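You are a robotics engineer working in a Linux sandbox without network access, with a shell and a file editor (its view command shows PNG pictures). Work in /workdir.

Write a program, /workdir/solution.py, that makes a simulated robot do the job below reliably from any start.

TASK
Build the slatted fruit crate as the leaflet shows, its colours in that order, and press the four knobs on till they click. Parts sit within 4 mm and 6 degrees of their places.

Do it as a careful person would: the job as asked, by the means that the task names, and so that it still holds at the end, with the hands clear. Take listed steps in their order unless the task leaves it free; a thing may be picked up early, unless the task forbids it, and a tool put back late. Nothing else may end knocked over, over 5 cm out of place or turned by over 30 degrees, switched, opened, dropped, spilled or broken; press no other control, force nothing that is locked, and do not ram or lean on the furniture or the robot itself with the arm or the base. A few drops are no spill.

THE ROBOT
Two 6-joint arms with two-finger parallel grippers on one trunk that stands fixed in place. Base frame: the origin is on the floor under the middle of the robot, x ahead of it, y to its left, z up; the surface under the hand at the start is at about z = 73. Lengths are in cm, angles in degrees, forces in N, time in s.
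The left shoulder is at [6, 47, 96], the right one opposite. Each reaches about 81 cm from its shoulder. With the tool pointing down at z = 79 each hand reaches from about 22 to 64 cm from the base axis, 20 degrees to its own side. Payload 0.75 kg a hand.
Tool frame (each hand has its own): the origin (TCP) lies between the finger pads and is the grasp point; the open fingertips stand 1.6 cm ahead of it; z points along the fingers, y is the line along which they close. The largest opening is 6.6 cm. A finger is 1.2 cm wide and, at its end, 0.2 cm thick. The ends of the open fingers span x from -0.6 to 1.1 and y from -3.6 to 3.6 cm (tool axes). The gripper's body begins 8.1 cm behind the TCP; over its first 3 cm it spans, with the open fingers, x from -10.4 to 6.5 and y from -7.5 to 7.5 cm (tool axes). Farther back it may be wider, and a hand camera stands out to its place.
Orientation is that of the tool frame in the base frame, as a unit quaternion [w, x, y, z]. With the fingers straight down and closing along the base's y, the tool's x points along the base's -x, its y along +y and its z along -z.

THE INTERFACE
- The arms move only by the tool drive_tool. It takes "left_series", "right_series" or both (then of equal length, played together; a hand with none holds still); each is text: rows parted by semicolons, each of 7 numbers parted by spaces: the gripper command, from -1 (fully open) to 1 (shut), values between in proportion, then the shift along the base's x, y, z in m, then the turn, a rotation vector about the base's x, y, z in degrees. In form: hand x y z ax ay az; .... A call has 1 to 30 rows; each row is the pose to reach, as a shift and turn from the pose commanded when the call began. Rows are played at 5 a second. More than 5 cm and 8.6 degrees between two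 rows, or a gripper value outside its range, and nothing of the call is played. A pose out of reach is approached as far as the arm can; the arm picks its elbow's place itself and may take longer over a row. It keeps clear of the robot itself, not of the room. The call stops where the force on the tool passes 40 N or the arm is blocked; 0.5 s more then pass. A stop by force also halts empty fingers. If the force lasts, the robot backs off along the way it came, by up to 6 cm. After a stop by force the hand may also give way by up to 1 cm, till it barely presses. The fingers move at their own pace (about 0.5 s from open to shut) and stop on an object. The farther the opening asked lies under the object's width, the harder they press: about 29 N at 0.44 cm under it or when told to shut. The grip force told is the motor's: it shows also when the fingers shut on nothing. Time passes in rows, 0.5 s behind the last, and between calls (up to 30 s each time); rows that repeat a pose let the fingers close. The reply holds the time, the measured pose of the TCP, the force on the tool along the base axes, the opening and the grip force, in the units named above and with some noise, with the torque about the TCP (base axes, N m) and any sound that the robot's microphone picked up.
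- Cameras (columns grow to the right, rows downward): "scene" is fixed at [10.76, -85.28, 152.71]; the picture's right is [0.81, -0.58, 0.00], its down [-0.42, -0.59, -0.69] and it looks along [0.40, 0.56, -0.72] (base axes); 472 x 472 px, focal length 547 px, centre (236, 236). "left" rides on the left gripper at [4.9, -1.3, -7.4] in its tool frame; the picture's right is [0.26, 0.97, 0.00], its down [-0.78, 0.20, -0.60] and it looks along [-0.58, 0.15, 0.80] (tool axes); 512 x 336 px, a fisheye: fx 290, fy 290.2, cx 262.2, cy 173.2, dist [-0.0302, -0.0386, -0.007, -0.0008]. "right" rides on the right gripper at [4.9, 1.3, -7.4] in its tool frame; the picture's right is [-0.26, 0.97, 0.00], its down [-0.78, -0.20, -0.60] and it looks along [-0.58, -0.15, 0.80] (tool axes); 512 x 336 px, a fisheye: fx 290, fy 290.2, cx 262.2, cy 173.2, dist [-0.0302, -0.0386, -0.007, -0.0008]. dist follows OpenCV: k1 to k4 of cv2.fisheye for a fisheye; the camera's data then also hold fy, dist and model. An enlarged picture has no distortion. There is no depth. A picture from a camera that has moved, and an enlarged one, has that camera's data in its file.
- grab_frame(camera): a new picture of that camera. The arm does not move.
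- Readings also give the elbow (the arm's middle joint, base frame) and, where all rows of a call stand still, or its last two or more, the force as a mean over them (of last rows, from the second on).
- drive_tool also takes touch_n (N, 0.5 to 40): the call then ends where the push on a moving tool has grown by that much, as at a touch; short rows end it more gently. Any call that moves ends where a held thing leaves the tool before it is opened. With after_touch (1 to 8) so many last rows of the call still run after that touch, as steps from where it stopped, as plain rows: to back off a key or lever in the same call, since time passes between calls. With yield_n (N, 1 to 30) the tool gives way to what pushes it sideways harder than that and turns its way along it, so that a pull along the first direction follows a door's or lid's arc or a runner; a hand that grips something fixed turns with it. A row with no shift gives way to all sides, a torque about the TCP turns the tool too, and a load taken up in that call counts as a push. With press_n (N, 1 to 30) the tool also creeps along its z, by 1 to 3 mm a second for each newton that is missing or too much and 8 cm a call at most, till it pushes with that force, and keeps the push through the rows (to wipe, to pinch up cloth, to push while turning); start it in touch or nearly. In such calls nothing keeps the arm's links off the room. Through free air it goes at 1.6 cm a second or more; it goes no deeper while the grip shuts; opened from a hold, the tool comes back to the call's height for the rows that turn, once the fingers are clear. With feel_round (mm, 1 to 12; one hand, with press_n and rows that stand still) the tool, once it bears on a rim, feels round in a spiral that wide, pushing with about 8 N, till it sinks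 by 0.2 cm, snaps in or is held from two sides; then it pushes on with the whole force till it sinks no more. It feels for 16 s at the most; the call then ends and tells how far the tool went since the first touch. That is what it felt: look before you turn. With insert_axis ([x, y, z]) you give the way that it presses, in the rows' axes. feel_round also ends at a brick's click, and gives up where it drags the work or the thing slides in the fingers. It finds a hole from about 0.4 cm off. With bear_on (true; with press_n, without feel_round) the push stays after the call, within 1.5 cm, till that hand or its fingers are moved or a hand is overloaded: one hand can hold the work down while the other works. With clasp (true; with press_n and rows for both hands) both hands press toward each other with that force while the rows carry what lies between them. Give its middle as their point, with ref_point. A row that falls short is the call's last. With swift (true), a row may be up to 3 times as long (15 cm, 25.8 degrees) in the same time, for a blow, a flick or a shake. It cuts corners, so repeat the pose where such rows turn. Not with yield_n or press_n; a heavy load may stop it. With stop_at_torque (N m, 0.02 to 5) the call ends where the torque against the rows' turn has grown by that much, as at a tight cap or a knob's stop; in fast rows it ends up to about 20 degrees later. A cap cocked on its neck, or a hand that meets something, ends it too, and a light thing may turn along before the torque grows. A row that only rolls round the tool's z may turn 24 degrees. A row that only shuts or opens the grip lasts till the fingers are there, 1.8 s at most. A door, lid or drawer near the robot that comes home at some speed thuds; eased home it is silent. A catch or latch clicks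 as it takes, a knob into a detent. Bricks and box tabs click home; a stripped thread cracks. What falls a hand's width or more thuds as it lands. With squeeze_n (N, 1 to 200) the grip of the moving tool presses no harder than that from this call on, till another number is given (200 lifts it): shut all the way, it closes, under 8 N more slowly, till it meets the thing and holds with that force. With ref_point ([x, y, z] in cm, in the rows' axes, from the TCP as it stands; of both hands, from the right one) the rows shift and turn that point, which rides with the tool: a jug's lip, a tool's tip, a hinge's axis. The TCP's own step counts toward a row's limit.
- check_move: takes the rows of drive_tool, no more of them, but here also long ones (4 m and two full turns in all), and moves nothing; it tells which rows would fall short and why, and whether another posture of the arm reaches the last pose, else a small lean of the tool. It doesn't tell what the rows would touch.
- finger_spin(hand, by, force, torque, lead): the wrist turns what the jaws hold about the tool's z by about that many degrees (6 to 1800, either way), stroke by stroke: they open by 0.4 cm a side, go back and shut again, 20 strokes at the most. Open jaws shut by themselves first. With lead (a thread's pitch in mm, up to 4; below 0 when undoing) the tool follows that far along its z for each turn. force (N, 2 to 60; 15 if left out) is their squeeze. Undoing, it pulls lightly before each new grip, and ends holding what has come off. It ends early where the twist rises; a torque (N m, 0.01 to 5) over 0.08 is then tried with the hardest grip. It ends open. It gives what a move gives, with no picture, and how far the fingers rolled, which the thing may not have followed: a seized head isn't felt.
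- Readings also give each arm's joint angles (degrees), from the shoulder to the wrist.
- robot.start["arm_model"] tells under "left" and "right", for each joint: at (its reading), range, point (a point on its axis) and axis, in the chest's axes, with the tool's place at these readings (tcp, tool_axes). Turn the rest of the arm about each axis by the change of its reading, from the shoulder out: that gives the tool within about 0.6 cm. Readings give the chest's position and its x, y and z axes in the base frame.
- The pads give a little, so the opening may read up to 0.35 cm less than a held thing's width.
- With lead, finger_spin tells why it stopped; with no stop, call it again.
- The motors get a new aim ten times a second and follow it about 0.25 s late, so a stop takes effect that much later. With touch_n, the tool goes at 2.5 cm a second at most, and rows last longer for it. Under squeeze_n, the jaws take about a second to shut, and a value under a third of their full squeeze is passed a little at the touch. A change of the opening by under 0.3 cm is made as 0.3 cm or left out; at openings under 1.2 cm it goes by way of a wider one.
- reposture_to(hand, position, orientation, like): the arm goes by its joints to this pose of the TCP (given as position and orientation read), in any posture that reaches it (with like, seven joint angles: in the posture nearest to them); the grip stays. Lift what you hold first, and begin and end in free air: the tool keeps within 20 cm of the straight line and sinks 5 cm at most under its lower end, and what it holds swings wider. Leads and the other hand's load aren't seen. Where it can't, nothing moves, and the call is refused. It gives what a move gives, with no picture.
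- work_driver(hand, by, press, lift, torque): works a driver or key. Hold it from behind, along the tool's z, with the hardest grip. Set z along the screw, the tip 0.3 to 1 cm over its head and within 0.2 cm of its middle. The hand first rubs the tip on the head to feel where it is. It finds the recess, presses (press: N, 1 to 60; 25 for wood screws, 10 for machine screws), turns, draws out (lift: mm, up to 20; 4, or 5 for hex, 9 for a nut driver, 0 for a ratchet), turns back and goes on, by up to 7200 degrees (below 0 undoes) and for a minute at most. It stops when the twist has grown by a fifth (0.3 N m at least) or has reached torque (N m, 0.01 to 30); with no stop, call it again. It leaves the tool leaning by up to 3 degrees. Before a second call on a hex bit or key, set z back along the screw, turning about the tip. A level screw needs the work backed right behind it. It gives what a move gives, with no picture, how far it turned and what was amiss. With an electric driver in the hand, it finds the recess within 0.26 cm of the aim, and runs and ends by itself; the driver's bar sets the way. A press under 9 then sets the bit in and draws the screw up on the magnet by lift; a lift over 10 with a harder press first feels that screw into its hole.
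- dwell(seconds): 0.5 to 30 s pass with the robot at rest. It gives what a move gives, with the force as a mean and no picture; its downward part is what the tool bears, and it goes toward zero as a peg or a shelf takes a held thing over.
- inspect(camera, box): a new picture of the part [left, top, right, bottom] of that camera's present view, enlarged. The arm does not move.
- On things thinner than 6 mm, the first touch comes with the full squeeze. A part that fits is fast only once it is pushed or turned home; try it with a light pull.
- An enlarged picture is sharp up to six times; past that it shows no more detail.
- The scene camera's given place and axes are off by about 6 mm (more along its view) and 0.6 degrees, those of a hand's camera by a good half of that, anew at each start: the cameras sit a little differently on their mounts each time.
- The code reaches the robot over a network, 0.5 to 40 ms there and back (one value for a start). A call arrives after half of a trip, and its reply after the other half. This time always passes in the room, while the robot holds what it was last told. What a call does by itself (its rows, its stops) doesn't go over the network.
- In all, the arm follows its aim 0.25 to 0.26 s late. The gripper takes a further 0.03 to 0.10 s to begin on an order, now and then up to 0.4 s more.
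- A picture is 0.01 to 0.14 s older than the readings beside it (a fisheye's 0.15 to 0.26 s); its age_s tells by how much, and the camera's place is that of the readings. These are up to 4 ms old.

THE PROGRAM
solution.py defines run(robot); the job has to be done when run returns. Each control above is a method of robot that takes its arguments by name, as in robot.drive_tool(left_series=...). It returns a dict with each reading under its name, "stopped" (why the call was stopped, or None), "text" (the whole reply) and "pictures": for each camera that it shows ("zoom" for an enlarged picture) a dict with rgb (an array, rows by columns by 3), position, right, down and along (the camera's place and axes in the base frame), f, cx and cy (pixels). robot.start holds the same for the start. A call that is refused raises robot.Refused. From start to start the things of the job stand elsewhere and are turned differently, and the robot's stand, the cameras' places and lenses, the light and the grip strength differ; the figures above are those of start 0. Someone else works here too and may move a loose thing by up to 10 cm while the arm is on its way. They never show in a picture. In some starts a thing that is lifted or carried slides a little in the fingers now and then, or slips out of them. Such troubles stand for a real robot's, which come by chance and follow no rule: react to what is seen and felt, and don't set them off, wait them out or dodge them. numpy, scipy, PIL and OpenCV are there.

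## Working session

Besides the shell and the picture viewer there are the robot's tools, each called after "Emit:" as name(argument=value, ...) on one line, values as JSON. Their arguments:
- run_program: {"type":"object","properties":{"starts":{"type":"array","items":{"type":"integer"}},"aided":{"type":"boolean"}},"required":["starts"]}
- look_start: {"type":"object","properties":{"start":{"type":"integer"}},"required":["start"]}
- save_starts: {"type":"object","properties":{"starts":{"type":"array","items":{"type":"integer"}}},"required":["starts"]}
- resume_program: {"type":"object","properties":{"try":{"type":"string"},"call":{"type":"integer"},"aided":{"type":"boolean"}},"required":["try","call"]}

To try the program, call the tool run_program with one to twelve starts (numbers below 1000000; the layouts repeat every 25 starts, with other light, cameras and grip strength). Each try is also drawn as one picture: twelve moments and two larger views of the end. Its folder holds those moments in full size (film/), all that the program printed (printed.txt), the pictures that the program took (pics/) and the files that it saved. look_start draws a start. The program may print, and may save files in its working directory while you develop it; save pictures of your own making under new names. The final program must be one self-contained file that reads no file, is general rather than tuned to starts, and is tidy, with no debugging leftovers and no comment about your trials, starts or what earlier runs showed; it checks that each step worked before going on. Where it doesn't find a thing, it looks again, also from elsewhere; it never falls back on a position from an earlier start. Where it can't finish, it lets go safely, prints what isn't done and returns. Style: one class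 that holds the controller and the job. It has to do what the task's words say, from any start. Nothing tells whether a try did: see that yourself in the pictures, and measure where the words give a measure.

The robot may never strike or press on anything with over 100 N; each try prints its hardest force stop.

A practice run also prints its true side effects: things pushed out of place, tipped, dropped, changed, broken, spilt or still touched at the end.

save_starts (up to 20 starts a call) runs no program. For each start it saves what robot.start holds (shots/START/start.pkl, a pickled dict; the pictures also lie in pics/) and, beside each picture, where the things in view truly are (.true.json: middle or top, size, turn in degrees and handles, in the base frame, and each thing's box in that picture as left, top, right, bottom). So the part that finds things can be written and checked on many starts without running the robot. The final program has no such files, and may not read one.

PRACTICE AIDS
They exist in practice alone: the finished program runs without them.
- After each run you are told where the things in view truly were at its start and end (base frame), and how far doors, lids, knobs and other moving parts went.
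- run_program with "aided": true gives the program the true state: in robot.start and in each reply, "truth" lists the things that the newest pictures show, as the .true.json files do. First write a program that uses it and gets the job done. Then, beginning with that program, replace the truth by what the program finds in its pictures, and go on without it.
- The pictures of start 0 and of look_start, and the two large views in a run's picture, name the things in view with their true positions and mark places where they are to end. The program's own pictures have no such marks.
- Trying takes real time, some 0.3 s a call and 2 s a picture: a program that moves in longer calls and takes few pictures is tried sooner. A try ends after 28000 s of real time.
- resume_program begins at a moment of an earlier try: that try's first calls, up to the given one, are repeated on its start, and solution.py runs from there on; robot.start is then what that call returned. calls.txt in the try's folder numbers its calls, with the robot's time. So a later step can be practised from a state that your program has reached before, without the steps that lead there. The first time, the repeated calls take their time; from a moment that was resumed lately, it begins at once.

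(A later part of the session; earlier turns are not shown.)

View /workdir/pics/a.png

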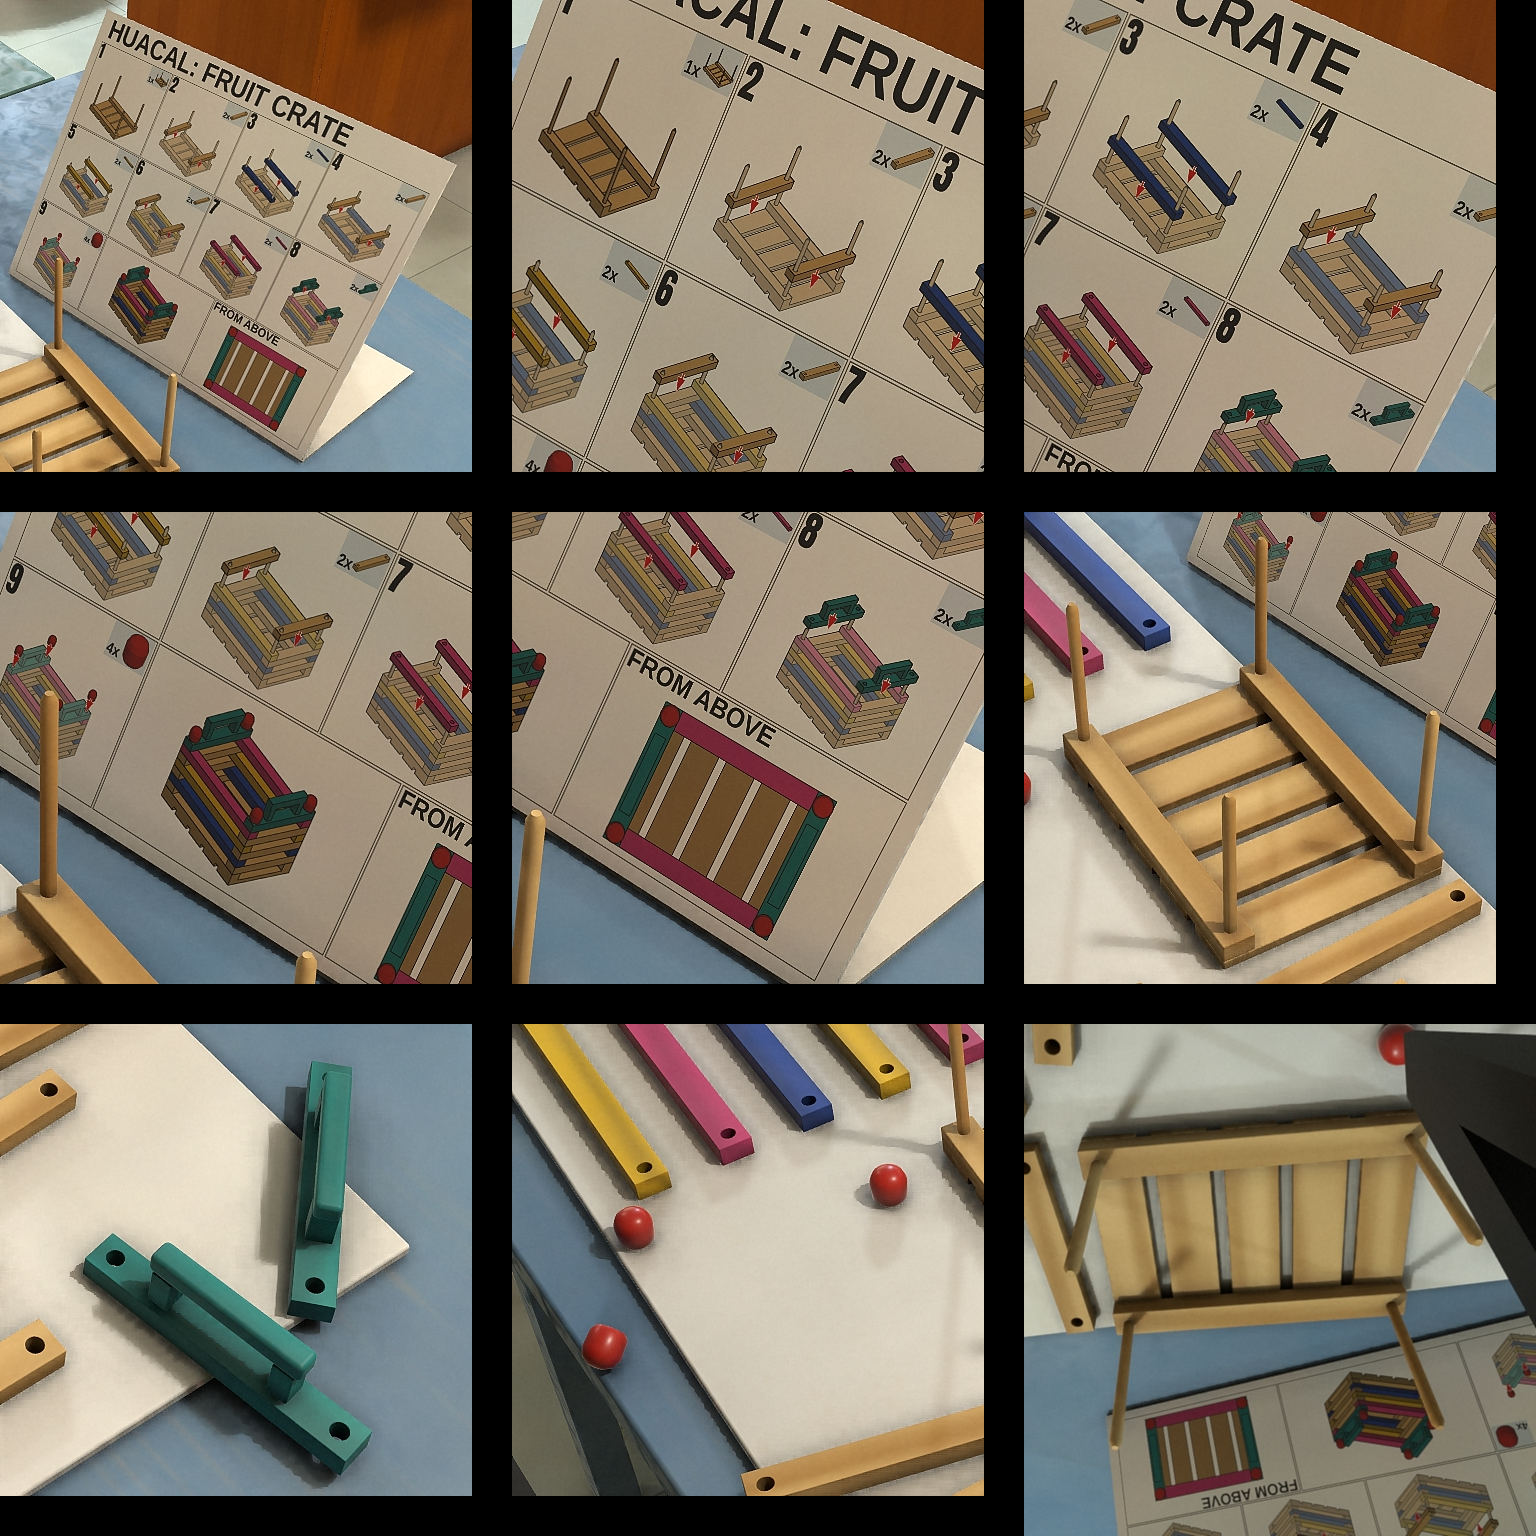

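```bash
cd /workdir; python3 -c "
import json
for i in range(12):
    print('start',i)
    seen={}
    for c in ['scene','left','right']:
        d=json.load(open(f'shots/{i}/pics/000_{c}.true.json'))
        for t in d['things']:
            seen[(t['name'],tuple(t['centre']))]=t
    for k in sorted(seen):
        t=seen[k]
        if 'slat' in t['name'] and t['tilt']==0 and abs(t['foot_top_z'][0]-73.9)<0.15 and i>0: 
            print('   ',t['name'][:11],t['centre'][:2],t['yaw'],end=';')
            continue
        print('  ',t['name'],t['centre'],t['size'],t['yaw'],t['tilt'],t['foot_top_z'])
    print()
"; cat runs/003_start0/printed.txt | head -20
```

```text
start 0
   crate floor [57.1, -20.6, 80.5] [21.8, 15.8, 13.2] -96.0 0 [73.9, 87.1]
   crate knob [25.9, -12.0, 74.2] [2.3, 2.3, 2.2] 142.0 112 [72.3, 76.1]
   handle slat [51.5, -56.4, 76.3] [15.8, 2.2, 4.8] -81.0 0 [73.9, 78.7]
   handle slat [62.4, -52.2, 76.3] [15.8, 2.2, 4.8] -138.0 0 [73.9, 78.7]
   long blue slat [45.5, 8.5, 74.6] [21.8, 2.2, 1.4] -92.0 0 [73.9, 75.3]
   long blue slat [62.3, 7.9, 74.6] [21.8, 2.2, 1.4] -92.0 0 [73.9, 75.3]
   long pink slat [39.9, 8.7, 74.6] [21.8, 2.2, 1.4] -92.0 0 [73.9, 75.3]
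   long pink slat [56.7, 8.1, 74.6] [21.8, 2.2, 1.4] -92.0 0 [73.9, 75.3]
   long yellow slat [34.3, 8.9, 74.6] [21.8, 2.2, 1.4] -92.0 0 [73.9, 75.3]
   long yellow slat [51.1, 8.3, 74.6] [21.8, 2.2, 1.4] -92.0 0 [73.9, 75.3]
   short slat [35.2, -28.5, 74.6] [15.8, 2.2, 1.4] -15.0 0 [73.9, 75.3]
   short slat [37.2, -51.0, 74.6] [15.8, 2.2, 1.4] -2.0 0 [73.9, 75.3]
   short slat [37.4, -45.4, 74.6] [15.8, 2.2, 1.4] -2.0 0 [73.9, 75.3]
   short slat [37.8, -34.2, 74.6] [15.8, 2.2, 1.4] -2.0 0 [73.9, 75.3]
   short slat [47.8, -39.6, 74.6] [15.8, 2.2, 1.4] 2.0 0 [73.9, 75.3]
   short slat [55.8, -34.9, 74.6] [15.8, 2.2, 1.4] -2.0 0 [73.9, 75.3]

start 1
   crate floor [51.2, -16.7, 80.5] [21.8, 15.8, 13.2] -90.0 0 [73.9, 87.1]
   crate knob [40.1, -19.2, 75.0] [2.3, 2.3, 2.2] -144.0 0 [73.9, 76.1]
    handle slat [55.9, -44.7] 0.0;    handle slat [60.2, -53.5] 10.0;    long blue s [43.8, 9.5] -90.0;    long blue s [60.5, 15.1] 66.0;    long pink s [38.2, 9.4] -90.0;    long pink s [64.6, -17.5] 99.0;    long yellow [30.4, 5.6] 104.0;    long yellow [49.4, 9.5] -90.0;    short slat [37.3, -52.5] -162.0;    short slat [37.8, -33.6] 0.0;    short slat [37.9, -44.8] 0.0;    short slat [37.9, -39.2] 0.0;    short slat [55.8, -33.5] 0.0;    short slat [55.9, -39.1] 0.0;
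start 2
   crate floor [46.7, -15.0, 80.5] [21.8, 15.8, 13.2] -90.0 0 [73.9, 87.1]
   crate knob [36.1, -25.2, 75.0] [2.3, 2.3, 2.2] 162.0 0 [73.9, 76.1]
    handle slat [51.3, -42.9] 0.0;    handle slat [55.2, -51.5] 148.0;    long blue s [39.4, 11.2] -90.0;    long blue s [56.2, 11.3] -90.0;    long pink s [33.8, 11.2] -90.0;    long pink s [50.6, 11.2] -90.0;    long yellow [28.2, 11.2] -90.0;    long yellow [43.8, 19.1] -94.0;    short slat [33.3, -48.6] 0.0;    short slat [33.3, -43.0] 0.0;    short slat [33.3, -37.4] 0.0;    short slat [33.3, -31.8] 0.0;   short slat [35.1, -56.2, 73.7] [15.8, 2.2, 1.4] -5.0 0 [73.0, 74.4]
   short slat [63.2, -14.2, 73.7] [15.8, 2.2, 1.4] 88.0 0 [73.0, 74.4]

start 3
   crate floor [50.7, -15.8, 80.5] [21.8, 15.8, 13.2] -91.0 0 [73.9, 87.1]
   crate knob [32.3, -8.8, 75.0] [2.3, 2.3, 2.2] 135.0 0 [73.9, 76.1]
    handle slat [54.4, -49.5] -1.0;    handle slat [58.5, -44.8] -4.0;    long blue s [43.9, 10.6] -91.0;    long blue s [63.8, 21.0] -76.0;    long pink s [38.3, 10.7] -91.0;    long pink s [55.1, 10.3] -91.0;    long yellow [32.7, 10.8] -91.0;    long yellow [49.5, 10.5] -91.0;    short slat [35.5, -51.8] -94.0;    short slat [36.6, -25.1] -84.0;    short slat [37.9, -36.2] 178.0;   short slat [48.0, -55.4, 74.4] [15.8, 2.2, 1.4] -175.0 21 [73.0, 75.8]
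    short slat [55.3, -35.7] -152.0;   short slat [65.4, -11.2, 74.1] [15.8, 2.2, 1.4] -90.0 29 [73.0, 75.3]

start 4
   crate floor [56.6, -10.9, 80.5] [21.8, 15.8, 13.2] -98.0 0 [73.9, 87.1]
   crate knob [40.9, -13.4, 75.0] [2.3, 2.3, 2.2] 169.0 0 [73.9, 76.1]
    handle slat [62.0, -42.4] 0.0;    handle slat [62.1, -36.8] 0.0;    long blue s [50.5, 17.5] -90.0;    long blue s [69.4, 22.6] 119.0;    long pink s [44.9, 17.5] -90.0;    long pink s [61.7, 17.4] -90.0;    long yellow [37.2, 17.6] -101.0;    long yellow [56.1, 17.4] -90.0;    short slat [44.1, -36.7] 0.0;    short slat [44.1, -31.1] 0.0;    short slat [44.1, -25.5] 0.0;   short slat [44.4, -48.2, 74.5] [15.8, 2.2, 1.4] 18.0 14 [73.0, 76.0]
    short slat [62.1, -25.6] 0.0;    short slat [70.4, -14.3] -95.0;
start 5
   crate floor [62.8, -11.9, 80.5] [21.8, 15.8, 13.2] 87.0 0 [73.9, 87.1]
   crate knob [31.8, 22.2, 74.1] [2.3, 2.3, 2.2] -90.0 89 [72.7, 75.5]
   handle slat [41.0, -55.5, 74.0] [15.8, 2.2, 4.8] -10.0 97 [72.6, 75.3]
   handle slat [61.1, -51.1, 76.0] [15.8, 2.2, 4.8] 20.0 10 [73.0, 79.0]
    long blue s [48.7, 16.0] -90.0;    long blue s [65.5, 16.0] -90.0;    long pink s [43.1, 16.0] -90.0;    long pink s [59.9, 16.0] -90.0;    long yellow [37.5, 16.0] -90.0;    long yellow [54.3, 16.0] -90.0;    short slat [42.5, -43.8] 0.0;    short slat [42.5, -38.2] 0.0;    short slat [42.5, -32.6] 0.0;    short slat [47.1, -19.2] -107.0;    short slat [60.5, -27.0] 0.0;    short slat [63.3, -34.4] -159.0;
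start 6
   crate floor [50.0, -9.7, 80.5] [21.8, 15.8, 13.2] 177.0 0 [73.9, 87.1]
   crate knob [31.5, 2.6, 75.0] [2.3, 2.3, 2.2] -23.0 0 [73.9, 76.1]
   handle slat [47.3, -49.7, 76.0] [15.8, 2.2, 4.8] 161.0 10 [73.0, 79.0]
    handle slat [51.0, -36.8] 0.0;    long blue s [39.1, 17.4] -90.0;    long blue s [59.2, 18.7] -78.0;    long pink s [33.5, 17.4] -90.0;    long pink s [50.3, 17.4] -90.0;    long yellow [27.9, 17.4] -90.0;    long yellow [44.7, 17.4] -90.0;    short slat [32.9, -25.6] 0.0;    short slat [33.0, -42.4] 0.0;    short slat [33.0, -36.8] 0.0;    short slat [33.0, -31.2] 0.0;    short slat [50.9, -25.6] 0.0;    short slat [51.0, -31.2] 0.0;
start 7
   crate floor [52.7, -20.0, 80.5] [21.8, 15.8, 13.2] -104.0 0 [73.9, 87.1]
   crate knob [35.7, -20.1, 75.0] [2.3, 2.3, 2.2] -164.0 0 [73.9, 76.1]
    handle slat [60.5, -53.8] 0.0;    handle slat [60.5, -48.2] 0.0;    long blue s [48.7, 6.0] -90.0;    long blue s [65.5, 6.0] -90.0;    long pink s [42.6, 15.9] 91.0;    long pink s [59.9, 6.0] -90.0;    long yellow [37.5, 6.0] -90.0;    long yellow [54.3, 6.0] -90.0;    short slat [39.0, -42.6] -177.0;   short slat [41.6, -59.5, 74.6] [15.8, 2.2, 1.4] -87.0 6 [73.0, 76.1]
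    short slat [42.5, -48.2] 0.0;    short slat [42.5, -37.0] 0.0;   short slat [57.9, -60.6, 74.3] [15.8, 2.2, 1.4] 13.0 12 [73.0, 75.6]
    short slat [69.3, -35.9] -81.0;
start 8
   crate floor [60.2, -6.0, 80.5] [21.8, 15.8, 13.2] 7.0 0 [73.9, 87.1]
   crate knob [35.5, 15.0, 75.0] [2.3, 2.3, 2.2] 93.0 0 [73.9, 76.1]
    handle slat [54.6, -45.1] -8.0;    handle slat [60.9, -40.7] -2.0;    long blue s [51.0, 29.4] 94.0;    long blue s [67.5, 19.0] -92.0;    long pink s [45.1, 19.5] -92.0;    long pink s [61.9, 19.1] -92.0;    long yellow [39.5, 19.7] -92.0;    long yellow [56.3, 19.3] -92.0;    short slat [38.9, -35.0] 8.0;    short slat [42.9, -40.2] -2.0;    short slat [43.2, -29.0] -2.0;    short slat [43.5, -24.9] -1.0;    short slat [61.2, -29.5] -2.0;    short slat [64.8, -21.8] 157.0;
start 9
   crate floor [52.2, -13.6, 80.5] [21.8, 15.8, 13.2] -89.0 0 [73.9, 87.1]
   crate knob [39.8, -15.2, 75.0] [2.3, 2.3, 2.2] 53.0 0 [73.9, 76.1]
    handle slat [57.0, -47.1] 1.0;    handle slat [63.2, -41.9] 5.0;    long blue s [44.6, 12.6] -89.0;    long blue s [61.1, 20.3] -82.0;    long pink s [40.2, 6.7] 94.0;    long pink s [55.8, 12.7] -89.0;    long yellow [33.4, 12.4] -89.0;    long yellow [51.1, 16.1] -89.0;    short slat [38.1, -50.5] 174.0;    short slat [38.9, -36.1] 1.0;    short slat [39.0, -41.7] 1.0;    short slat [39.7, -28.6] 6.0;    short slat [63.3, -15.3] 89.0;   short slat [64.6, -54.2, 74.1] [15.8, 2.2, 1.4] 2.0 90 [73.0, 75.2]

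start 10
   crate floor [51.0, -18.3, 80.5] [21.8, 15.8, 13.2] -90.0 0 [73.9, 87.1]
   crate knob [50.2, -39.7, 75.0] [2.3, 2.3, 2.2] 24.0 0 [73.9, 76.1]
    handle slat [55.4, -52.0] 0.0;    handle slat [55.4, -46.4] 0.0;    long blue s [43.7, 7.9] -90.0;    long blue s [61.6, 4.9] -103.0;    long pink s [38.1, 7.9] -90.0;    long pink s [54.9, 7.9] -90.0;    long yellow [32.5, 7.9] -90.0;    long yellow [49.3, 7.9] -90.0;   short slat [29.1, -58.6, 74.5] [15.8, 2.2, 1.4] -74.0 6 [73.0, 75.9]
    short slat [37.4, -40.7] 0.0;    short slat [37.5, -35.1] 0.0;    short slat [40.7, -57.2] -58.0;    short slat [55.5, -35.2] 0.0;    short slat [58.1, -57.2] 12.0;
start 11
   crate floor [51.6, -14.5, 80.5] [21.8, 15.8, 13.2] -91.0 0 [73.9, 87.1]
   crate knob [34.2, -19.6, 75.0] [2.3, 2.3, 2.2] 176.0 0 [73.9, 76.1]
   handle slat [48.6, -55.3, 76.1] [15.8, 2.2, 4.8] -93.0 5 [73.0, 79.3]
   handle slat [69.9, -54.9, 74.0] [15.8, 2.2, 4.8] -122.0 97 [72.6, 75.3]
    long blue s [44.6, 11.8] -91.0;    long blue s [63.8, 5.4] -89.0;    long pink s [39.0, 11.8] -91.0;    long pink s [55.8, 11.7] -91.0;    long yellow [33.3, 16.1] -97.0;    long yellow [50.2, 11.7] -91.0;    short slat [35.3, -50.0] -22.0;    short slat [37.8, -42.4] -1.0;    short slat [37.9, -36.8] -1.0;    short slat [38.0, -31.2] -1.0;    short slat [55.9, -37.0] -1.0;    short slat [56.0, -31.4] -1.0;
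2.10 times; it has an f, cx and cy of its own {'position': array([ 10.76, -85.28, 152.71]), 'right': array([ 0.8148, -0.5797,  0.    ]), 'down': array([-0.4188, -0.5887, -0.6914]), 'along': array([ 0.4008,  0.5634, -0.7224]), 'f': 1148.2, 'cx': 49.3, 'cy': 484.6, 'age_s': 0.051, 'rgb': (472, 472, 3)}
5.24 times; it has an f, cx and cy of its own {'position': array([ 10.76, -85.28, 152.71]), 'right': array([ 0.8148, -0.5797,  0.    ]), 'down': array([-0.4188, -0.5887, -0.6914]), 'along': array([ 0.4008,  0.5634, -0.7224]), 'f': 2870.5, 'cx': -73.4, 'cy': 1080.4, 'age_s': 0.061, 'rgb': (472, 472, 3)}
4.72 times; it has an f, cx and cy of its own {'position': array([ 10.76, -85.28, 152.71]), 'right': array([ 0.8148, -0.5797,  0.    ]), 'down': array([-0.4188, -0.5887, -0.6914]), 'along': array([ 0.4008,  0.5634, -0.7224]), 'f': 2583.5, 'cx': -349.3, 'cy': 854.3, 'age_s': 0.071, 'rgb': (472, 472, 3)}
4.72 times; it has an f, cx and cy of its own {'position': array([ 10.76, -85.28, 152.71]), 'right': array([ 0.8148, -0.5797,  0.    ]), 'down': array([-0.4188, -0.5887, -0.6914]), 'along': array([ 0.4008,  0.5634, -0.7224]), 'f': 2583.5, 'cx': 28.3, 'cy': 689.1, 'age_s': 0.081, 'rgb': (472, 472, 3)}
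4.72 times; it has an f, cx and cy of its own {'position': array([ 10.76, -85.28, 152.71]), 'right': array([ 0.8148, -0.5797,  0.    ]), 'down': array([-0.4188, -0.5887, -0.6914]), 'along': array([ 0.4008,  0.5634, -0.7224]), 'f': 2583.5, 'cx': -254.9, 'cy': 547.5, 'age_s': 0.101, 'rgb': (472, 472, 3)}
3.15 times; it has an f, cx and cy of its own {'position': array([ 10.76, -85.28, 152.71]), 'right': array([ 0.8148, -0.5797,  0.    ]), 'down': array([-0.4188, -0.5887, -0.6914]), 'along': array([ 0.4008,  0.5634, -0.7224]), 'f': 1722.3, 'cx': 223.4, 'cy': 365.0, 'age_s': 0.044, 'rgb': (472, 472, 3)}
3.37 times; it has an f, cx and cy of its own {'position': array([ 10.76, -85.28, 152.71]), 'right': array([ 0.8148, -0.5797,  0.    ]), 'down': array([-0.4188, -0.5887, -0.6914]), 'along': array([ 0.4008,  0.5634, -0.7224]), 'f': 1845.3, 'cx': -114.6, 'cy': -64.1, 'age_s': 0.054, 'rgb': (472, 472, 3)}
3.37 times; it has an f, cx and cy of its own {'position': array([ 10.76, -85.28, 152.71]), 'right': array([ 0.8148, -0.5797,  0.    ]), 'down': array([-0.4188, -0.5887, -0.6914]), 'along': array([ 0.4008,  0.5634, -0.7224]), 'f': 1845.3, 'cx': 627.1, 'cy': 256.2, 'age_s': 0.064, 'rgb': (472, 472, 3)}
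2.17 times; it has an f, cx and cy of its own {'position': array([ 31.34, -19.61, 111.17]), 'right': array([ 0.2513,  0.9679, -0.0091]), 'down': array([ 0.7817, -0.1974,  0.5915]), 'along': array([ 0.5708, -0.1558, -0.8062]), 'f': 629.2, 'cx': 167.2, 'cy': 211.5, 'age_s': 0.172, 'rgb': (512, 512, 3)}
dict_keys(['stopped', 'text', 'taken', 'truth', 'pictures']) taken
['Refused', 'start']
```

View /workdir/runs/003_start0/film.png

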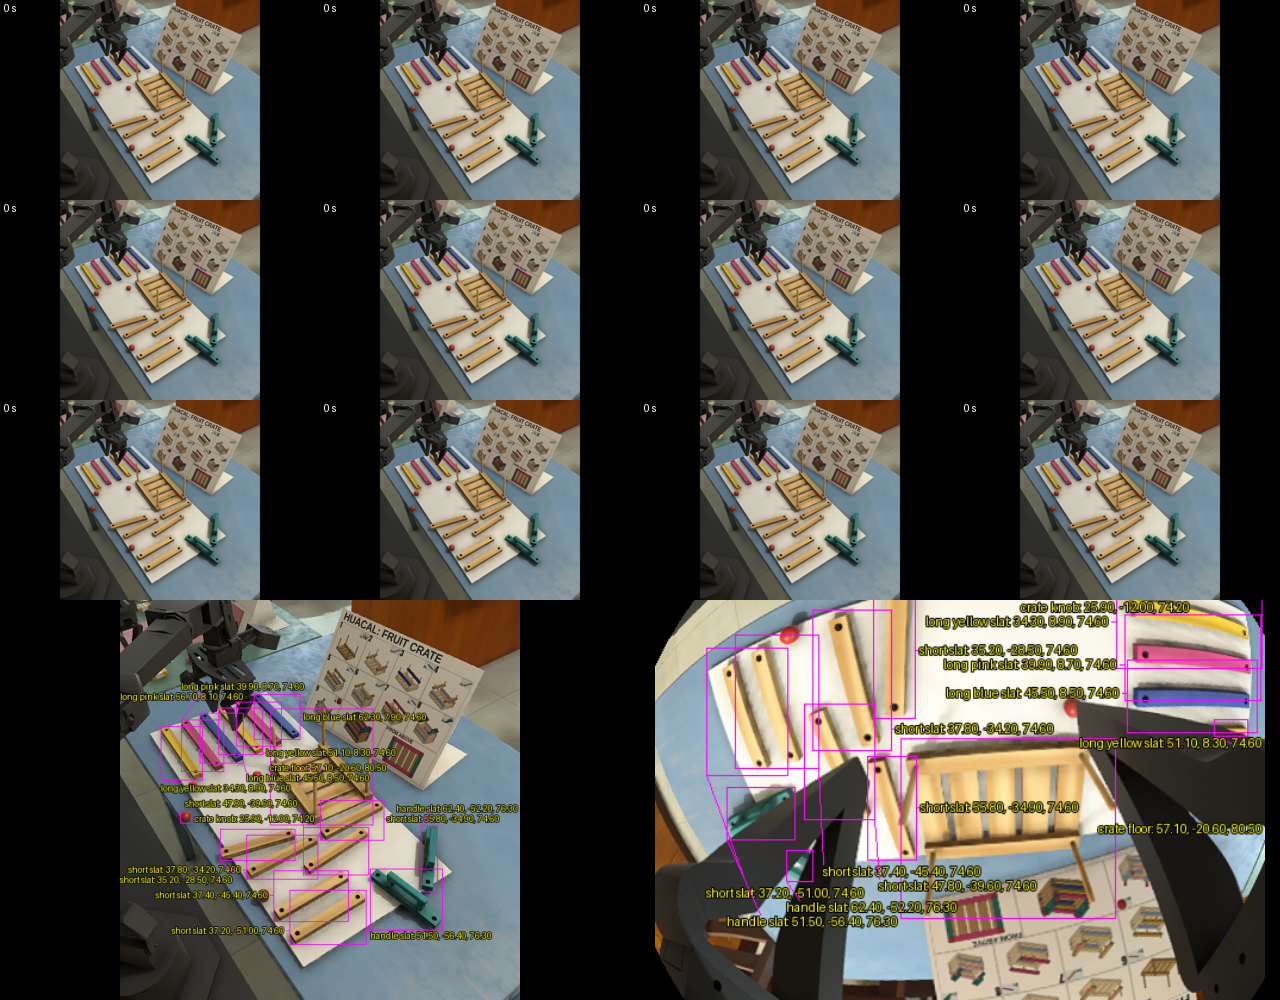

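```bash
cd /workdir; python3 -c "
import numpy,scipy,cv2,PIL;print(numpy.__version__,scipy.__version__,cv2.__version__,PIL.__version__)"; which gcc g++ cc; cat > solution.py <<'E'
import numpy as np, pickle, time, os
def run(robot):
    print(os.getcwd(), os.listdir('.'), os.cpu_count())
    def mv(rows,hand='right',**k):
        t=time.time()
        r=robot.drive_tool(**{hand+'_series':';'.join(' '.join('%.4f'%v for v in x) for x in rows)},**k)
        print('%.1f'%(time.time()-t), r['time'], r[hand+'_position'], r[hand+'_orientation'], r[hand+'_ft_force'], r[hand+'_opening'], r['stopped'], list(r['pictures']))
        return r
    r=mv([[-1,0.01*i,-0.01*i,-0.02*i,0,0,0] for i in range(1,6)])
    print(r['text']); print(r.keys())
    for k in range(6): mv([[-1,0.001,0,0,0,0,0]])
    for k in range(8): mv([[-1,-0.001,0,0,0,0,0]])
    for k in range(6): mv([[-1,0,0.001,0,0,0,0]])
    for k in range(8): mv([[-1,0,-0.001,0,0,0,0]])
    for k in range(6): mv([[-1,0,0,0.001,0,0,0]])
    for k in range(8): mv([[-1,0,0,-0.001,0,0,0]])
    t=time.time(); r=robot.dwell(seconds=2); print(time.time()-t, r['text'])
    r=robot.check_move(right_series='-1 0.3 0 0 0 0 0'); print(r)
    for b in ([130,20,260,170],[0,0,300,300]):
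        t=time.time(); r=robot.inspect(camera='scene',box=b); print(time.time()-t)
    r=mv([[0.3,0,0,0,0,0,0]]*3)
    t=time.time(); r=robot.grab_frame(camera='right'); print(time.time()-t)
    t=time.time(); r=robot.grab_frame(camera='left'); print(time.time()-t)
    t=time.time(); r=robot.grab_frame(camera='scene'); print(time.time()-t)
    r=robot.inspect(camera='right',box=[0,0,512,336]); print(r['text'], {k:(v.shape if hasattr(v,'shape') and v.size>5 else v) for k,v in r['pictures']['zoom'].items()})
    r=robot.inspect(camera='right',box=[400,20,480,100]); print(r['text'], {k:(v.shape if hasattr(v,'shape') and v.size>5 else v) for k,v in r['pictures']['zoom'].items()})
E
```

```text
2.3.5 1.16.1 4.12.0 12.3.0
which: no gcc in (/usr/local/sbin:/usr/local/bin:/usr/sbin:/usr/bin:/sbin:/bin)
which: no g++ in (/usr/local/sbin:/usr/local/bin:/usr/sbin:/usr/bin:/sbin:/bin)
which: no cc in (/usr/local/sbin:/usr/local/bin:/usr/sbin:/usr/bin:/sbin:/bin)
```

Emit:
run_program(starts=[0])

```text
start 0: the program ran to its end; ended at 35 s after 53 calls; force stops 0; side effects: none; picture: runs/004_start0/film.png
truly, at the start (base frame, cm): crate floor middle [57.1, -20.6, 80.5], turned -96.0 degrees; short slat middle [37.8, -34.2, 74.6], turned -2.0 degrees; short slat middle [35.2, -28.5, 74.6], turned -15.0 degrees; long blue slat middle [62.3, 7.9, 74.6], turned -92.0 degrees; long blue slat middle [45.5, 8.5, 74.6], turned -92.0 degrees; short slat middle [37.4, -45.4, 74.6], turned -2.0 degrees; short slat middle [37.2, -51.0, 74.6], turned -2.0 degrees; long yellow slat middle [51.1, 8.3, 74.6], turned -92.0 degrees; long yellow slat middle [34.3, 8.9, 74.6], turned -92.0 degrees; short slat middle [55.8, -34.9, 74.6], turned -2.0 degrees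; short slat middle [47.8, -39.6, 74.6], turned 2.0 degrees; long pink slat middle [56.7, 8.1, 74.6], turned -92.0 degrees; long pink slat middle [39.9, 8.7, 74.6], turned -92.0 degrees; handle slat middle [62.4, -52.2, 76.3], turned -138.0 degrees; handle slat middle [51.5, -56.4, 76.3], turned -81.0 degrees; crate knob middle [25.9, -12.0, 74.2], turned 142.0 degrees
truly, at the end (base frame, cm): crate floor middle [57.1, -20.6, 80.5], turned -96.0 degrees; short slat middle [37.8, -34.2, 74.6], turned -2.0 degrees; short slat middle [35.2, -28.5, 74.6], turned -15.0 degrees; long blue slat middle [62.3, 7.9, 74.6], turned -92.0 degrees; long blue slat middle [45.5, 8.5, 74.6], turned -92.0 degrees; short slat middle [37.4, -45.4, 74.6], turned -2.0 degrees; short slat middle [37.2, -51.0, 74.6], turned -2.0 degrees; long yellow slat middle [51.1, 8.3, 74.6], turned -92.0 degrees; long yellow slat middle [34.3, 8.9, 74.6], turned -92.0 degrees; short slat middle [55.8, -34.9, 74.6], turned -2.0 degrees; short slat middle [47.8, -39.6, 74.6], turned 2.0 degrees; long pink slat middle [56.7, 8.1, 74.6], turned -92.0 degrees; long pink slat middle [39.9, 8.7, 74.6], turned -92.0 degrees; handle slat middle [62.4, -52.2, 76.3], turned -138.0 degrees; handle slat middle [51.5, -56.4, 76.3], turned -81.0 degrees; crate knob middle [25.9, -12.0, 74.2], turned 142.0 degrees
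-0.006] [3.2, 1.7, -2.9] 6.6 None []
0.3 27.9 [40.76, -26.3, 93.49] [-0.012, -0.002, 1.0, -0.006] [4.2, 2.3, -0.9] 6.6 None []
0.4 28.6 [40.79, -26.29, 93.49] [-0.011, -0.002, 1.0, -0.005] [4.7, 2.7, -0.5] 6.6 None []
0.3 29.3 [40.83, -26.23, 93.48] [-0.01, -0.002, 1.0, -0.004] [8.3, 4.0, 2.7] 6.6 None []
0.3 30.0 [40.86, -26.22, 93.47] [-0.009, -0.002, 1.0, -0.004] [6.4, 4.3, 1.0] 6.6 None []
0.3 30.7 [40.86, -26.25, 93.43] [-0.009, -0.002, 1.0, -0.003] [6.9, 4.5, 1.9] 6.6 None []
0.3 31.5 [40.88, -26.25, 93.36] [-0.008, -0.002, 1.0, -0.003] [6.8, 4.3, 2.5] 6.6 None []
0.8607239723205566 time: 34.0
left_position: [28.59, 5.39, 108.45]
left_orientation: [-0.004, 0.0, 1.0, 0.007]
left_ft_force: [-0.3, 1.5, -0.9]
left_mean force: [-0.8, 1.25, -0.44]
left_torque: [-0.03, 0.02, -0.02]
left_opening: 6.6
left_finger_force: 0.1
left_joint angles: [61.5, 26.8, 0.0, 47.1, 0.1, 107.0, 61.5]
left_elbow: [15.0, 30.41, 120.11]
right_position: [40.85, -26.28, 93.32]
right_orientation: [-0.008, -0.002, 1.0, -0.003]
right_ft_force: [5.9, 3.9, 1.5]
right_mean force: [6.47, 4.5, 2.04]
right_torque: [-0.18, 0.25, -0.04]
right_opening: 6.6
right_finger_force: 0.1
right_joint angles: [30.7, 13.5, 0.0, 96.9, 0.2, 70.6, 30.3]
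right_elbow: [17.01, -40.5, 123.79]
chest position: [0.0, -0.0, 95.99]
chest axes: [[1.0, 0.0, 0.0], [0.0, 1.0, 0.0], [0.0, 0.0, 1.0]]
{'stopped': None, 'text': 'right hand would fall short: row 1 (row 1: the arm is stretched; short by 10.9 cm and 0.0 degrees; no clear posture reaches the last pose from here)', 'right hand would fall short': 'row 1 (row 1: the arm is stretched; short by 10.9 cm and 0.0 degrees; no clear posture reaches the last pose from here)', 'pictures': {}}
0.3255119323730469
0.30330991744995117
0.5 35.3 [40.85, -26.28, 93.31] [-0.008, -0.002, 1.0, -0.003] [4.9, 3.2, 0.8] 2.31 None []
0.6002449989318848
0.48495006561279297
0.28200292587280273
0.41 times; it has an f, cx and cy of its own {'position': array([ 36.07, -24.92, 100.78]), 'right': array([ 0.2523,  0.9676, -0.0102]), 'down': array([ 0.786 , -0.1988,  0.5853]), 'along': array([ 0.5643, -0.1557, -0.8107]), 'f': 119.4, 'cx': 255.8, 'cy': 255.8, 'age_s': 0.174, 'rgb': (512, 512, 3)}
2.46 times; it has an f, cx and cy of its own {'position': array([ 36.07, -24.92, 100.78]), 'right': array([ 0.2523,  0.9676, -0.0102]), 'down': array([ 0.786 , -0.1988,  0.5853]), 'along': array([ 0.5643, -0.1557, -0.8107]), 'f': 714.5, 'cx': -382.6, 'cy': 671.7, 'age_s': 0.184, 'rgb': (512, 512, 3)}
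```

```bash
cd /workdir; cat runs/004*/printed.txt | cut -c1-330; ls runs/004*/pics | wc -l
```

```text
/workdir/runs/004_start0 ['.link', 'solution.py', 'printed.txt', 'pics'] 2
0.7 1.5 [41.05, -25.97, 94.46] [0.001, -0.003, 1.0, 0.001] [2.0, 1.9, 4.9] 6.6 None []
time: 1.5
left_position: [28.54, 5.41, 108.39]
left_orientation: [-0.003, 0.0, 1.0, 0.007]
left_ft_force: [-6.7, 11.1, -7.7]
left_torque: [-0.25, -0.15, 0.02]
left_opening: 6.6
left_finger_force: 0.1
left_joint angles: [61.5, 26.6, 0.0, 47.5, 0.0, 106.8, 61.5]
left_elbow: [14.89, 30.52, 120.09]
right_position: [41.05, -25.97, 94.46]
right_orientation: [0.001, -0.003, 1.0, 0.001]
right_ft_force: [2.0, 1.9, 4.9]
right_torque: [-0.18, 0.29, -0.01]
right_opening: 6.6
right_finger_force: 0.1
right_joint angles: [30.9, 12.7, 0.0, 95.9, 0.1, 71.4, 30.5]
right_elbow: [16.61, -40.6, 124.03]
right joints allow a turn about the tool's z of: [140.0, -200.0]
chest position: [0.0, -0.0, 95.99]
chest axes: [[1.0, 0.0, 0.0], [0.0, 1.0, 0.0], [0.0, 0.0, 1.0]]
dict_keys(['stopped', 'text', 'time', 'left_position', 'left_orientation', 'left_ft_force', 'left_torque', 'left_opening', 'left_finger_force', 'left_joint angles', 'left_elbow', 'right_position', 'right_orientation', 'right_ft_force', 'right_torque', 'right_opening', 'right_finger_force', 'right_joint angles', 'right_elbow', "r
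0.3 2.2 [41.08, -26.0, 94.27] [0.0, -0.003, 1.0, 0.001] [-2.8, -0.6, 2.2] 6.6 None []
0.3 3.0 [41.12, -26.1, 94.23] [-0.001, -0.003, 1.0, 0.0] [-3.3, -0.9, 2.6] 6.6 None []
0.3 3.7 [41.18, -26.16, 94.15] [-0.002, -0.003, 1.0, 0.0] [-6.0, -2.6, 0.7] 6.6 None []
0.3 4.4 [41.22, -26.14, 93.97] [-0.004, -0.003, 1.0, -0.001] [-10.3, -6.4, -2.4] 6.6 None []
0.3 5.1 [41.35, -26.13, 93.94] [-0.003, -0.003, 1.0, -0.001] [-10.6, -4.4, -1.6] 6.6 None []
0.4 5.8 [41.45, -26.13, 93.93] [-0.003, -0.003, 1.0, -0.001] [-10.7, -4.9, -3.0] 6.6 None []
0.3 6.5 [41.48, -26.13, 93.92] [-0.003, -0.003, 1.0, -0.001] [-8.6, -5.8, -2.1] 6.6 None []
0.3 7.2 [41.49, -26.13, 93.93] [-0.003, -0.003, 1.0, -0.001] [-2.8, -1.4, 0.5] 6.6 None []
0.3 8.0 [41.48, -26.13, 93.92] [-0.004, -0.003, 1.0, -0.001] [4.4, 1.5, 1.4] 6.6 None []
0.3 8.7 [41.44, -26.08, 93.91] [-0.003, -0.003, 1.0, -0.001] [5.2, 3.1, 3.4] 6.6 None []
0.3 9.4 [41.34, -26.11, 93.82] [-0.004, -0.003, 1.0, -0.002] [7.1, 3.1, 3.1] 6.6 None []
0.3 10.1 [41.23, -26.13, 93.72] [-0.006, -0.004, 1.0, -0.003] [7.9, 3.2, 1.9] 6.6 None []
0.3 10.8 [41.14, -26.13, 93.64] [-0.007, -0.003, 1.0, -0.004] [6.5, 4.0, 3.4] 6.6 None []
0.5 11.5 [40.95, -26.19, 93.46] [-0.01, -0.003, 1.0, -0.004] [9.2, 4.3, 1.7] 6.6 None []
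0.3 12.2 [40.91, -26.14, 93.45] [-0.01, -0.003, 1.0, -0.004] [3.9, 1.7, -1.2] 6.6 None []
0.3 12.9 [40.84, -26.03, 93.45] [-0.01, -0.003, 1.0, -0.004] [0.2, -0.4, -0.3] 6.6 None []
0.3 13.7 [40.79, -25.95, 93.47] [-0.01, -0.003, 1.0, -0.004] [0.1, -0.5, -1.3] 6.6 None []
0.3 14.4 [40.79, -25.93, 93.47] [-0.01, -0.003, 1.0, -0.004] [-0.3, -1.3, -1.5] 6.6 None []
0.3 15.1 [40.71, -25.78, 93.49] [-0.01, -0.003, 1.0, -0.004] [-2.4, -1.9, -2.8] 6.6 None []
0.3 15.8 [40.71, -25.71, 93.5] [-0.009, -0.003, 1.0, -0.004] [-4.9, -3.7, -3.4] 6.6 None []
0.3 16.5 [40.72, -25.69, 93.51] [-0.009, -0.003, 1.0, -0.004] [-3.3, -2.4, -1.5] 6.6 None []
0.5 17.2 [40.73, -25.69, 93.53] [-0.009, -0.003, 1.0, -0.003] [-3.4, -0.4, -1.6] 6.6 None []
0.3 17.9 [40.75, -25.71, 93.53] [-0.009, -0.003, 1.0, -0.003] [2.2, 1.2, -0.7] 6.6 None []
0.3 18.6 [40.77, -25.78, 93.52] [-0.009, -0.003, 1.0, -0.003] [4.9, 2.4, 1.2] 6.6 None []
0.3 19.4 [40.82, -25.83, 93.51] [-0.008, -0.003, 1.0, -0.003] [5.1, 4.7, 2.0] 6.6 None []
0.3 20.1 [40.85, -25.95, 93.47] [-0.009, -0.003, 1.0, -0.003] [7.6, 5.6, 2.4] 6.6 None []
0.3 20.8 [40.9, -26.07, 93.47] [-0.009, -0.003, 1.0, -0.003] [7.8, 5.9, 2.5] 6.6 None []
0.3 21.5 [40.84, -26.1, 93.39] [-0.01, -0.002, 1.0, -0.004] [9.2, 6.1, 1.4] 6.6 None []
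0.3 22.2 [40.85, -26.2, 93.4] [-0.01, -0.002, 1.0, -0.004] [6.3, 3.7, -0.8] 6.6 None []
0.4 22.9 [40.84, -26.2, 93.4] [-0.01, -0.002, 1.0, -0.004] [5.2, 3.0, -1.3] 6.6 None []
0.3 23.6 [40.81, -26.23, 93.41] [-0.01, -0.002, 1.0, -0.005] [4.3, 3.2, -2.6] 6.6 None []
0.3 24.3 [40.76, -26.27, 93.4] [-0.012, -0.002, 1.0, -0.006] [1.3, 1.7, -4.9] 6.6 None []
0.3 25.1 [40.76, -26.27, 93.42] [-0.012, -0.002, 1.0, -0.005] [0.9, 0.4, -3.7] 6.6 None []
0.3 25.8 [40.71, -26.3, 93.44] [-0.013, -0.002, 1.0, -0.006] [2.7, 1.5, -3.8] 6.6 None []
0.3 26.5 [40.75, -26.31, 93.46] [-0.013, -0.002, 1.0, -0.006] [2.7, 0.5, -3.9] 6.6 None []
0.3 27.2 [40.75, -26.3, 93.48] [-0.013, -0.002, 1.0, -0.006] [3.2, 1.7, -2.9] 6.6 None []
0.3 27.9 [40.76, -26.3, 93.49] [-0.012, -0.002, 1.0, -0.006] [4.2, 2.3, -0.9] 6.6 None []
0.4 28.6 [40.79, -26.29, 93.49] [-0.011, -0.002, 1.0, -0.005] [4.7, 2.7, -0.5] 6.6 None []
0.3 29.3 [40.83, -26.23, 93.48] [-0.01, -0.002, 1.0, -0.004] [8.3, 4.0, 2.7] 6.6 None []
0.3 30.0 [40.86, -26.22, 93.47] [-0.009, -0.002, 1.0, -0.004] [6.4, 4.3, 1.0] 6.6 None []
0.3 30.7 [40.86, -26.25, 93.43] [-0.009, -0.002, 1.0, -0.003] [6.9, 4.5, 1.9] 6.6 None []
0.3 31.5 [40.88, -26.25, 93.36] [-0.008, -0.002, 1.0, -0.003] [6.8, 4.3, 2.5] 6.6 None []
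0.8607239723205566 time: 34.0
left_position: [28.59, 5.39, 108.45]
left_orientation: [-0.004, 0.0, 1.0, 0.007]
left_ft_force: [-0.3, 1.5, -0.9]
left_mean force: [-0.8, 1.25, -0.44]
left_torque: [-0.03, 0.02, -0.02]
left_opening: 6.6
left_finger_force: 0.1
left_joint angles: [61.5, 26.8, 0.0, 47.1, 0.1, 107.0, 61.5]
left_elbow: [15.0, 30.41, 120.11]
right_position: [40.85, -26.28, 93.32]
right_orientation: [-0.008, -0.002, 1.0, -0.003]
right_ft_force: [5.9, 3.9, 1.5]
right_mean force: [6.47, 4.5, 2.04]
right_torque: [-0.18, 0.25, -0.04]
right_opening: 6.6
right_finger_force: 0.1
right_joint angles: [30.7, 13.5, 0.0, 96.9, 0.2, 70.6, 30.3]
right_elbow: [17.01, -40.5, 123.79]
chest position: [0.0, -0.0, 95.99]
chest axes: [[1.0, 0.0, 0.0], [0.0, 1.0, 0.0], [0.0, 0.0, 1.0]]
{'stopped': None, 'text': 'right hand would fall short: row 1 (row 1: the arm is stretched; short by 10.9 cm and 0.0 degrees; no clear posture reaches the last pose from here)', 'right hand would fall short': 'row 1 (row 1: the arm is stretched; short by 10.9 cm and 0.0 degrees; no clear posture reaches the last pose from here)'
0.3255119323730469
0.30330991744995117
0.5 35.3 [40.85, -26.28, 93.31] [-0.008, -0.002, 1.0, -0.003] [4.9, 3.2, 0.8] 2.31 None []
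0.6002449989318848
0.48495006561279297
0.28200292587280273
0.41 times; it has an f, cx and cy of its own {'position': array([ 36.07, -24.92, 100.78]), 'right': array([ 0.2523,  0.9676, -0.0102]), 'down': array([ 0.786 , -0.1988,  0.5853]), 'along': array([ 0.5643, -0.1557, -0.8107]), 'f': 119.4, 'cx': 255.8, 'cy': 255.8, 'age_s': 0.174, 'rgb': (512, 512, 3)}
2.46 times; it has an f, cx and cy of its own {'position': array([ 36.07, -24.92, 100.78]), 'right': array([ 0.2523,  0.9676, -0.0102]), 'down': array([ 0.786 , -0.1988,  0.5853]), 'along': array([ 0.5643, -0.1557, -0.8107]), 'f': 714.5, 'cx': -382.6, 'cy': 671.7, 'age_s': 0.184, 'rgb': (512, 512, 3)}
20
```

```bash
cd /workdir; mkdir -p dev; cat > dev/mont.py <<'E'
import sys,glob
from PIL import Image, ImageDraw
# usage: mont.py out cols cell files...
out=sys.argv[1]; cols=int(sys.argv[2]); cell=int(sys.argv[3]); fs=sys.argv[4:]
ims=[]
for f in fs:
    im=Image.open(f).convert('RGB'); s=cell/max(im.size); im=im.resize((int(im.width*s),int(im.height*s)),Image.LANCZOS)
    ImageDraw.Draw(im).text((2,2),f.split('/')[-1][:-4],fill=(255,255,0)); ims.append(im)
rows=[ims[i:i+cols] for i in range(0,len(ims),cols)]
hs=[max(i.height for i in r) for r in rows]
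W=Image.new('RGB',(cell*cols,sum(hs))); y=0
for r,h in zip(rows,hs):
    for j,im in enumerate(r): W.paste(im,(j*cell,y))
    y+=h
W.save(out)
E
ls runs/004*/pics/*.png; python3 dev/mont.py pics/a.png 3 512 $(ls runs/004*/pics/*.png | tail -7 | head -6)
```

```text
runs/004_start0/pics/000_left.png
runs/004_start0/pics/000_right.png
runs/004_start0/pics/000_scene.png
runs/004_start0/pics/052_zoom.png
runs/004_start0/pics/053_zoom.png
runs/004_start0/pics/055_right.png
runs/004_start0/pics/056_left.png
runs/004_start0/pics/057_scene.png
runs/004_start0/pics/058_zoom.png
runs/004_start0/pics/059_zoom.png
```

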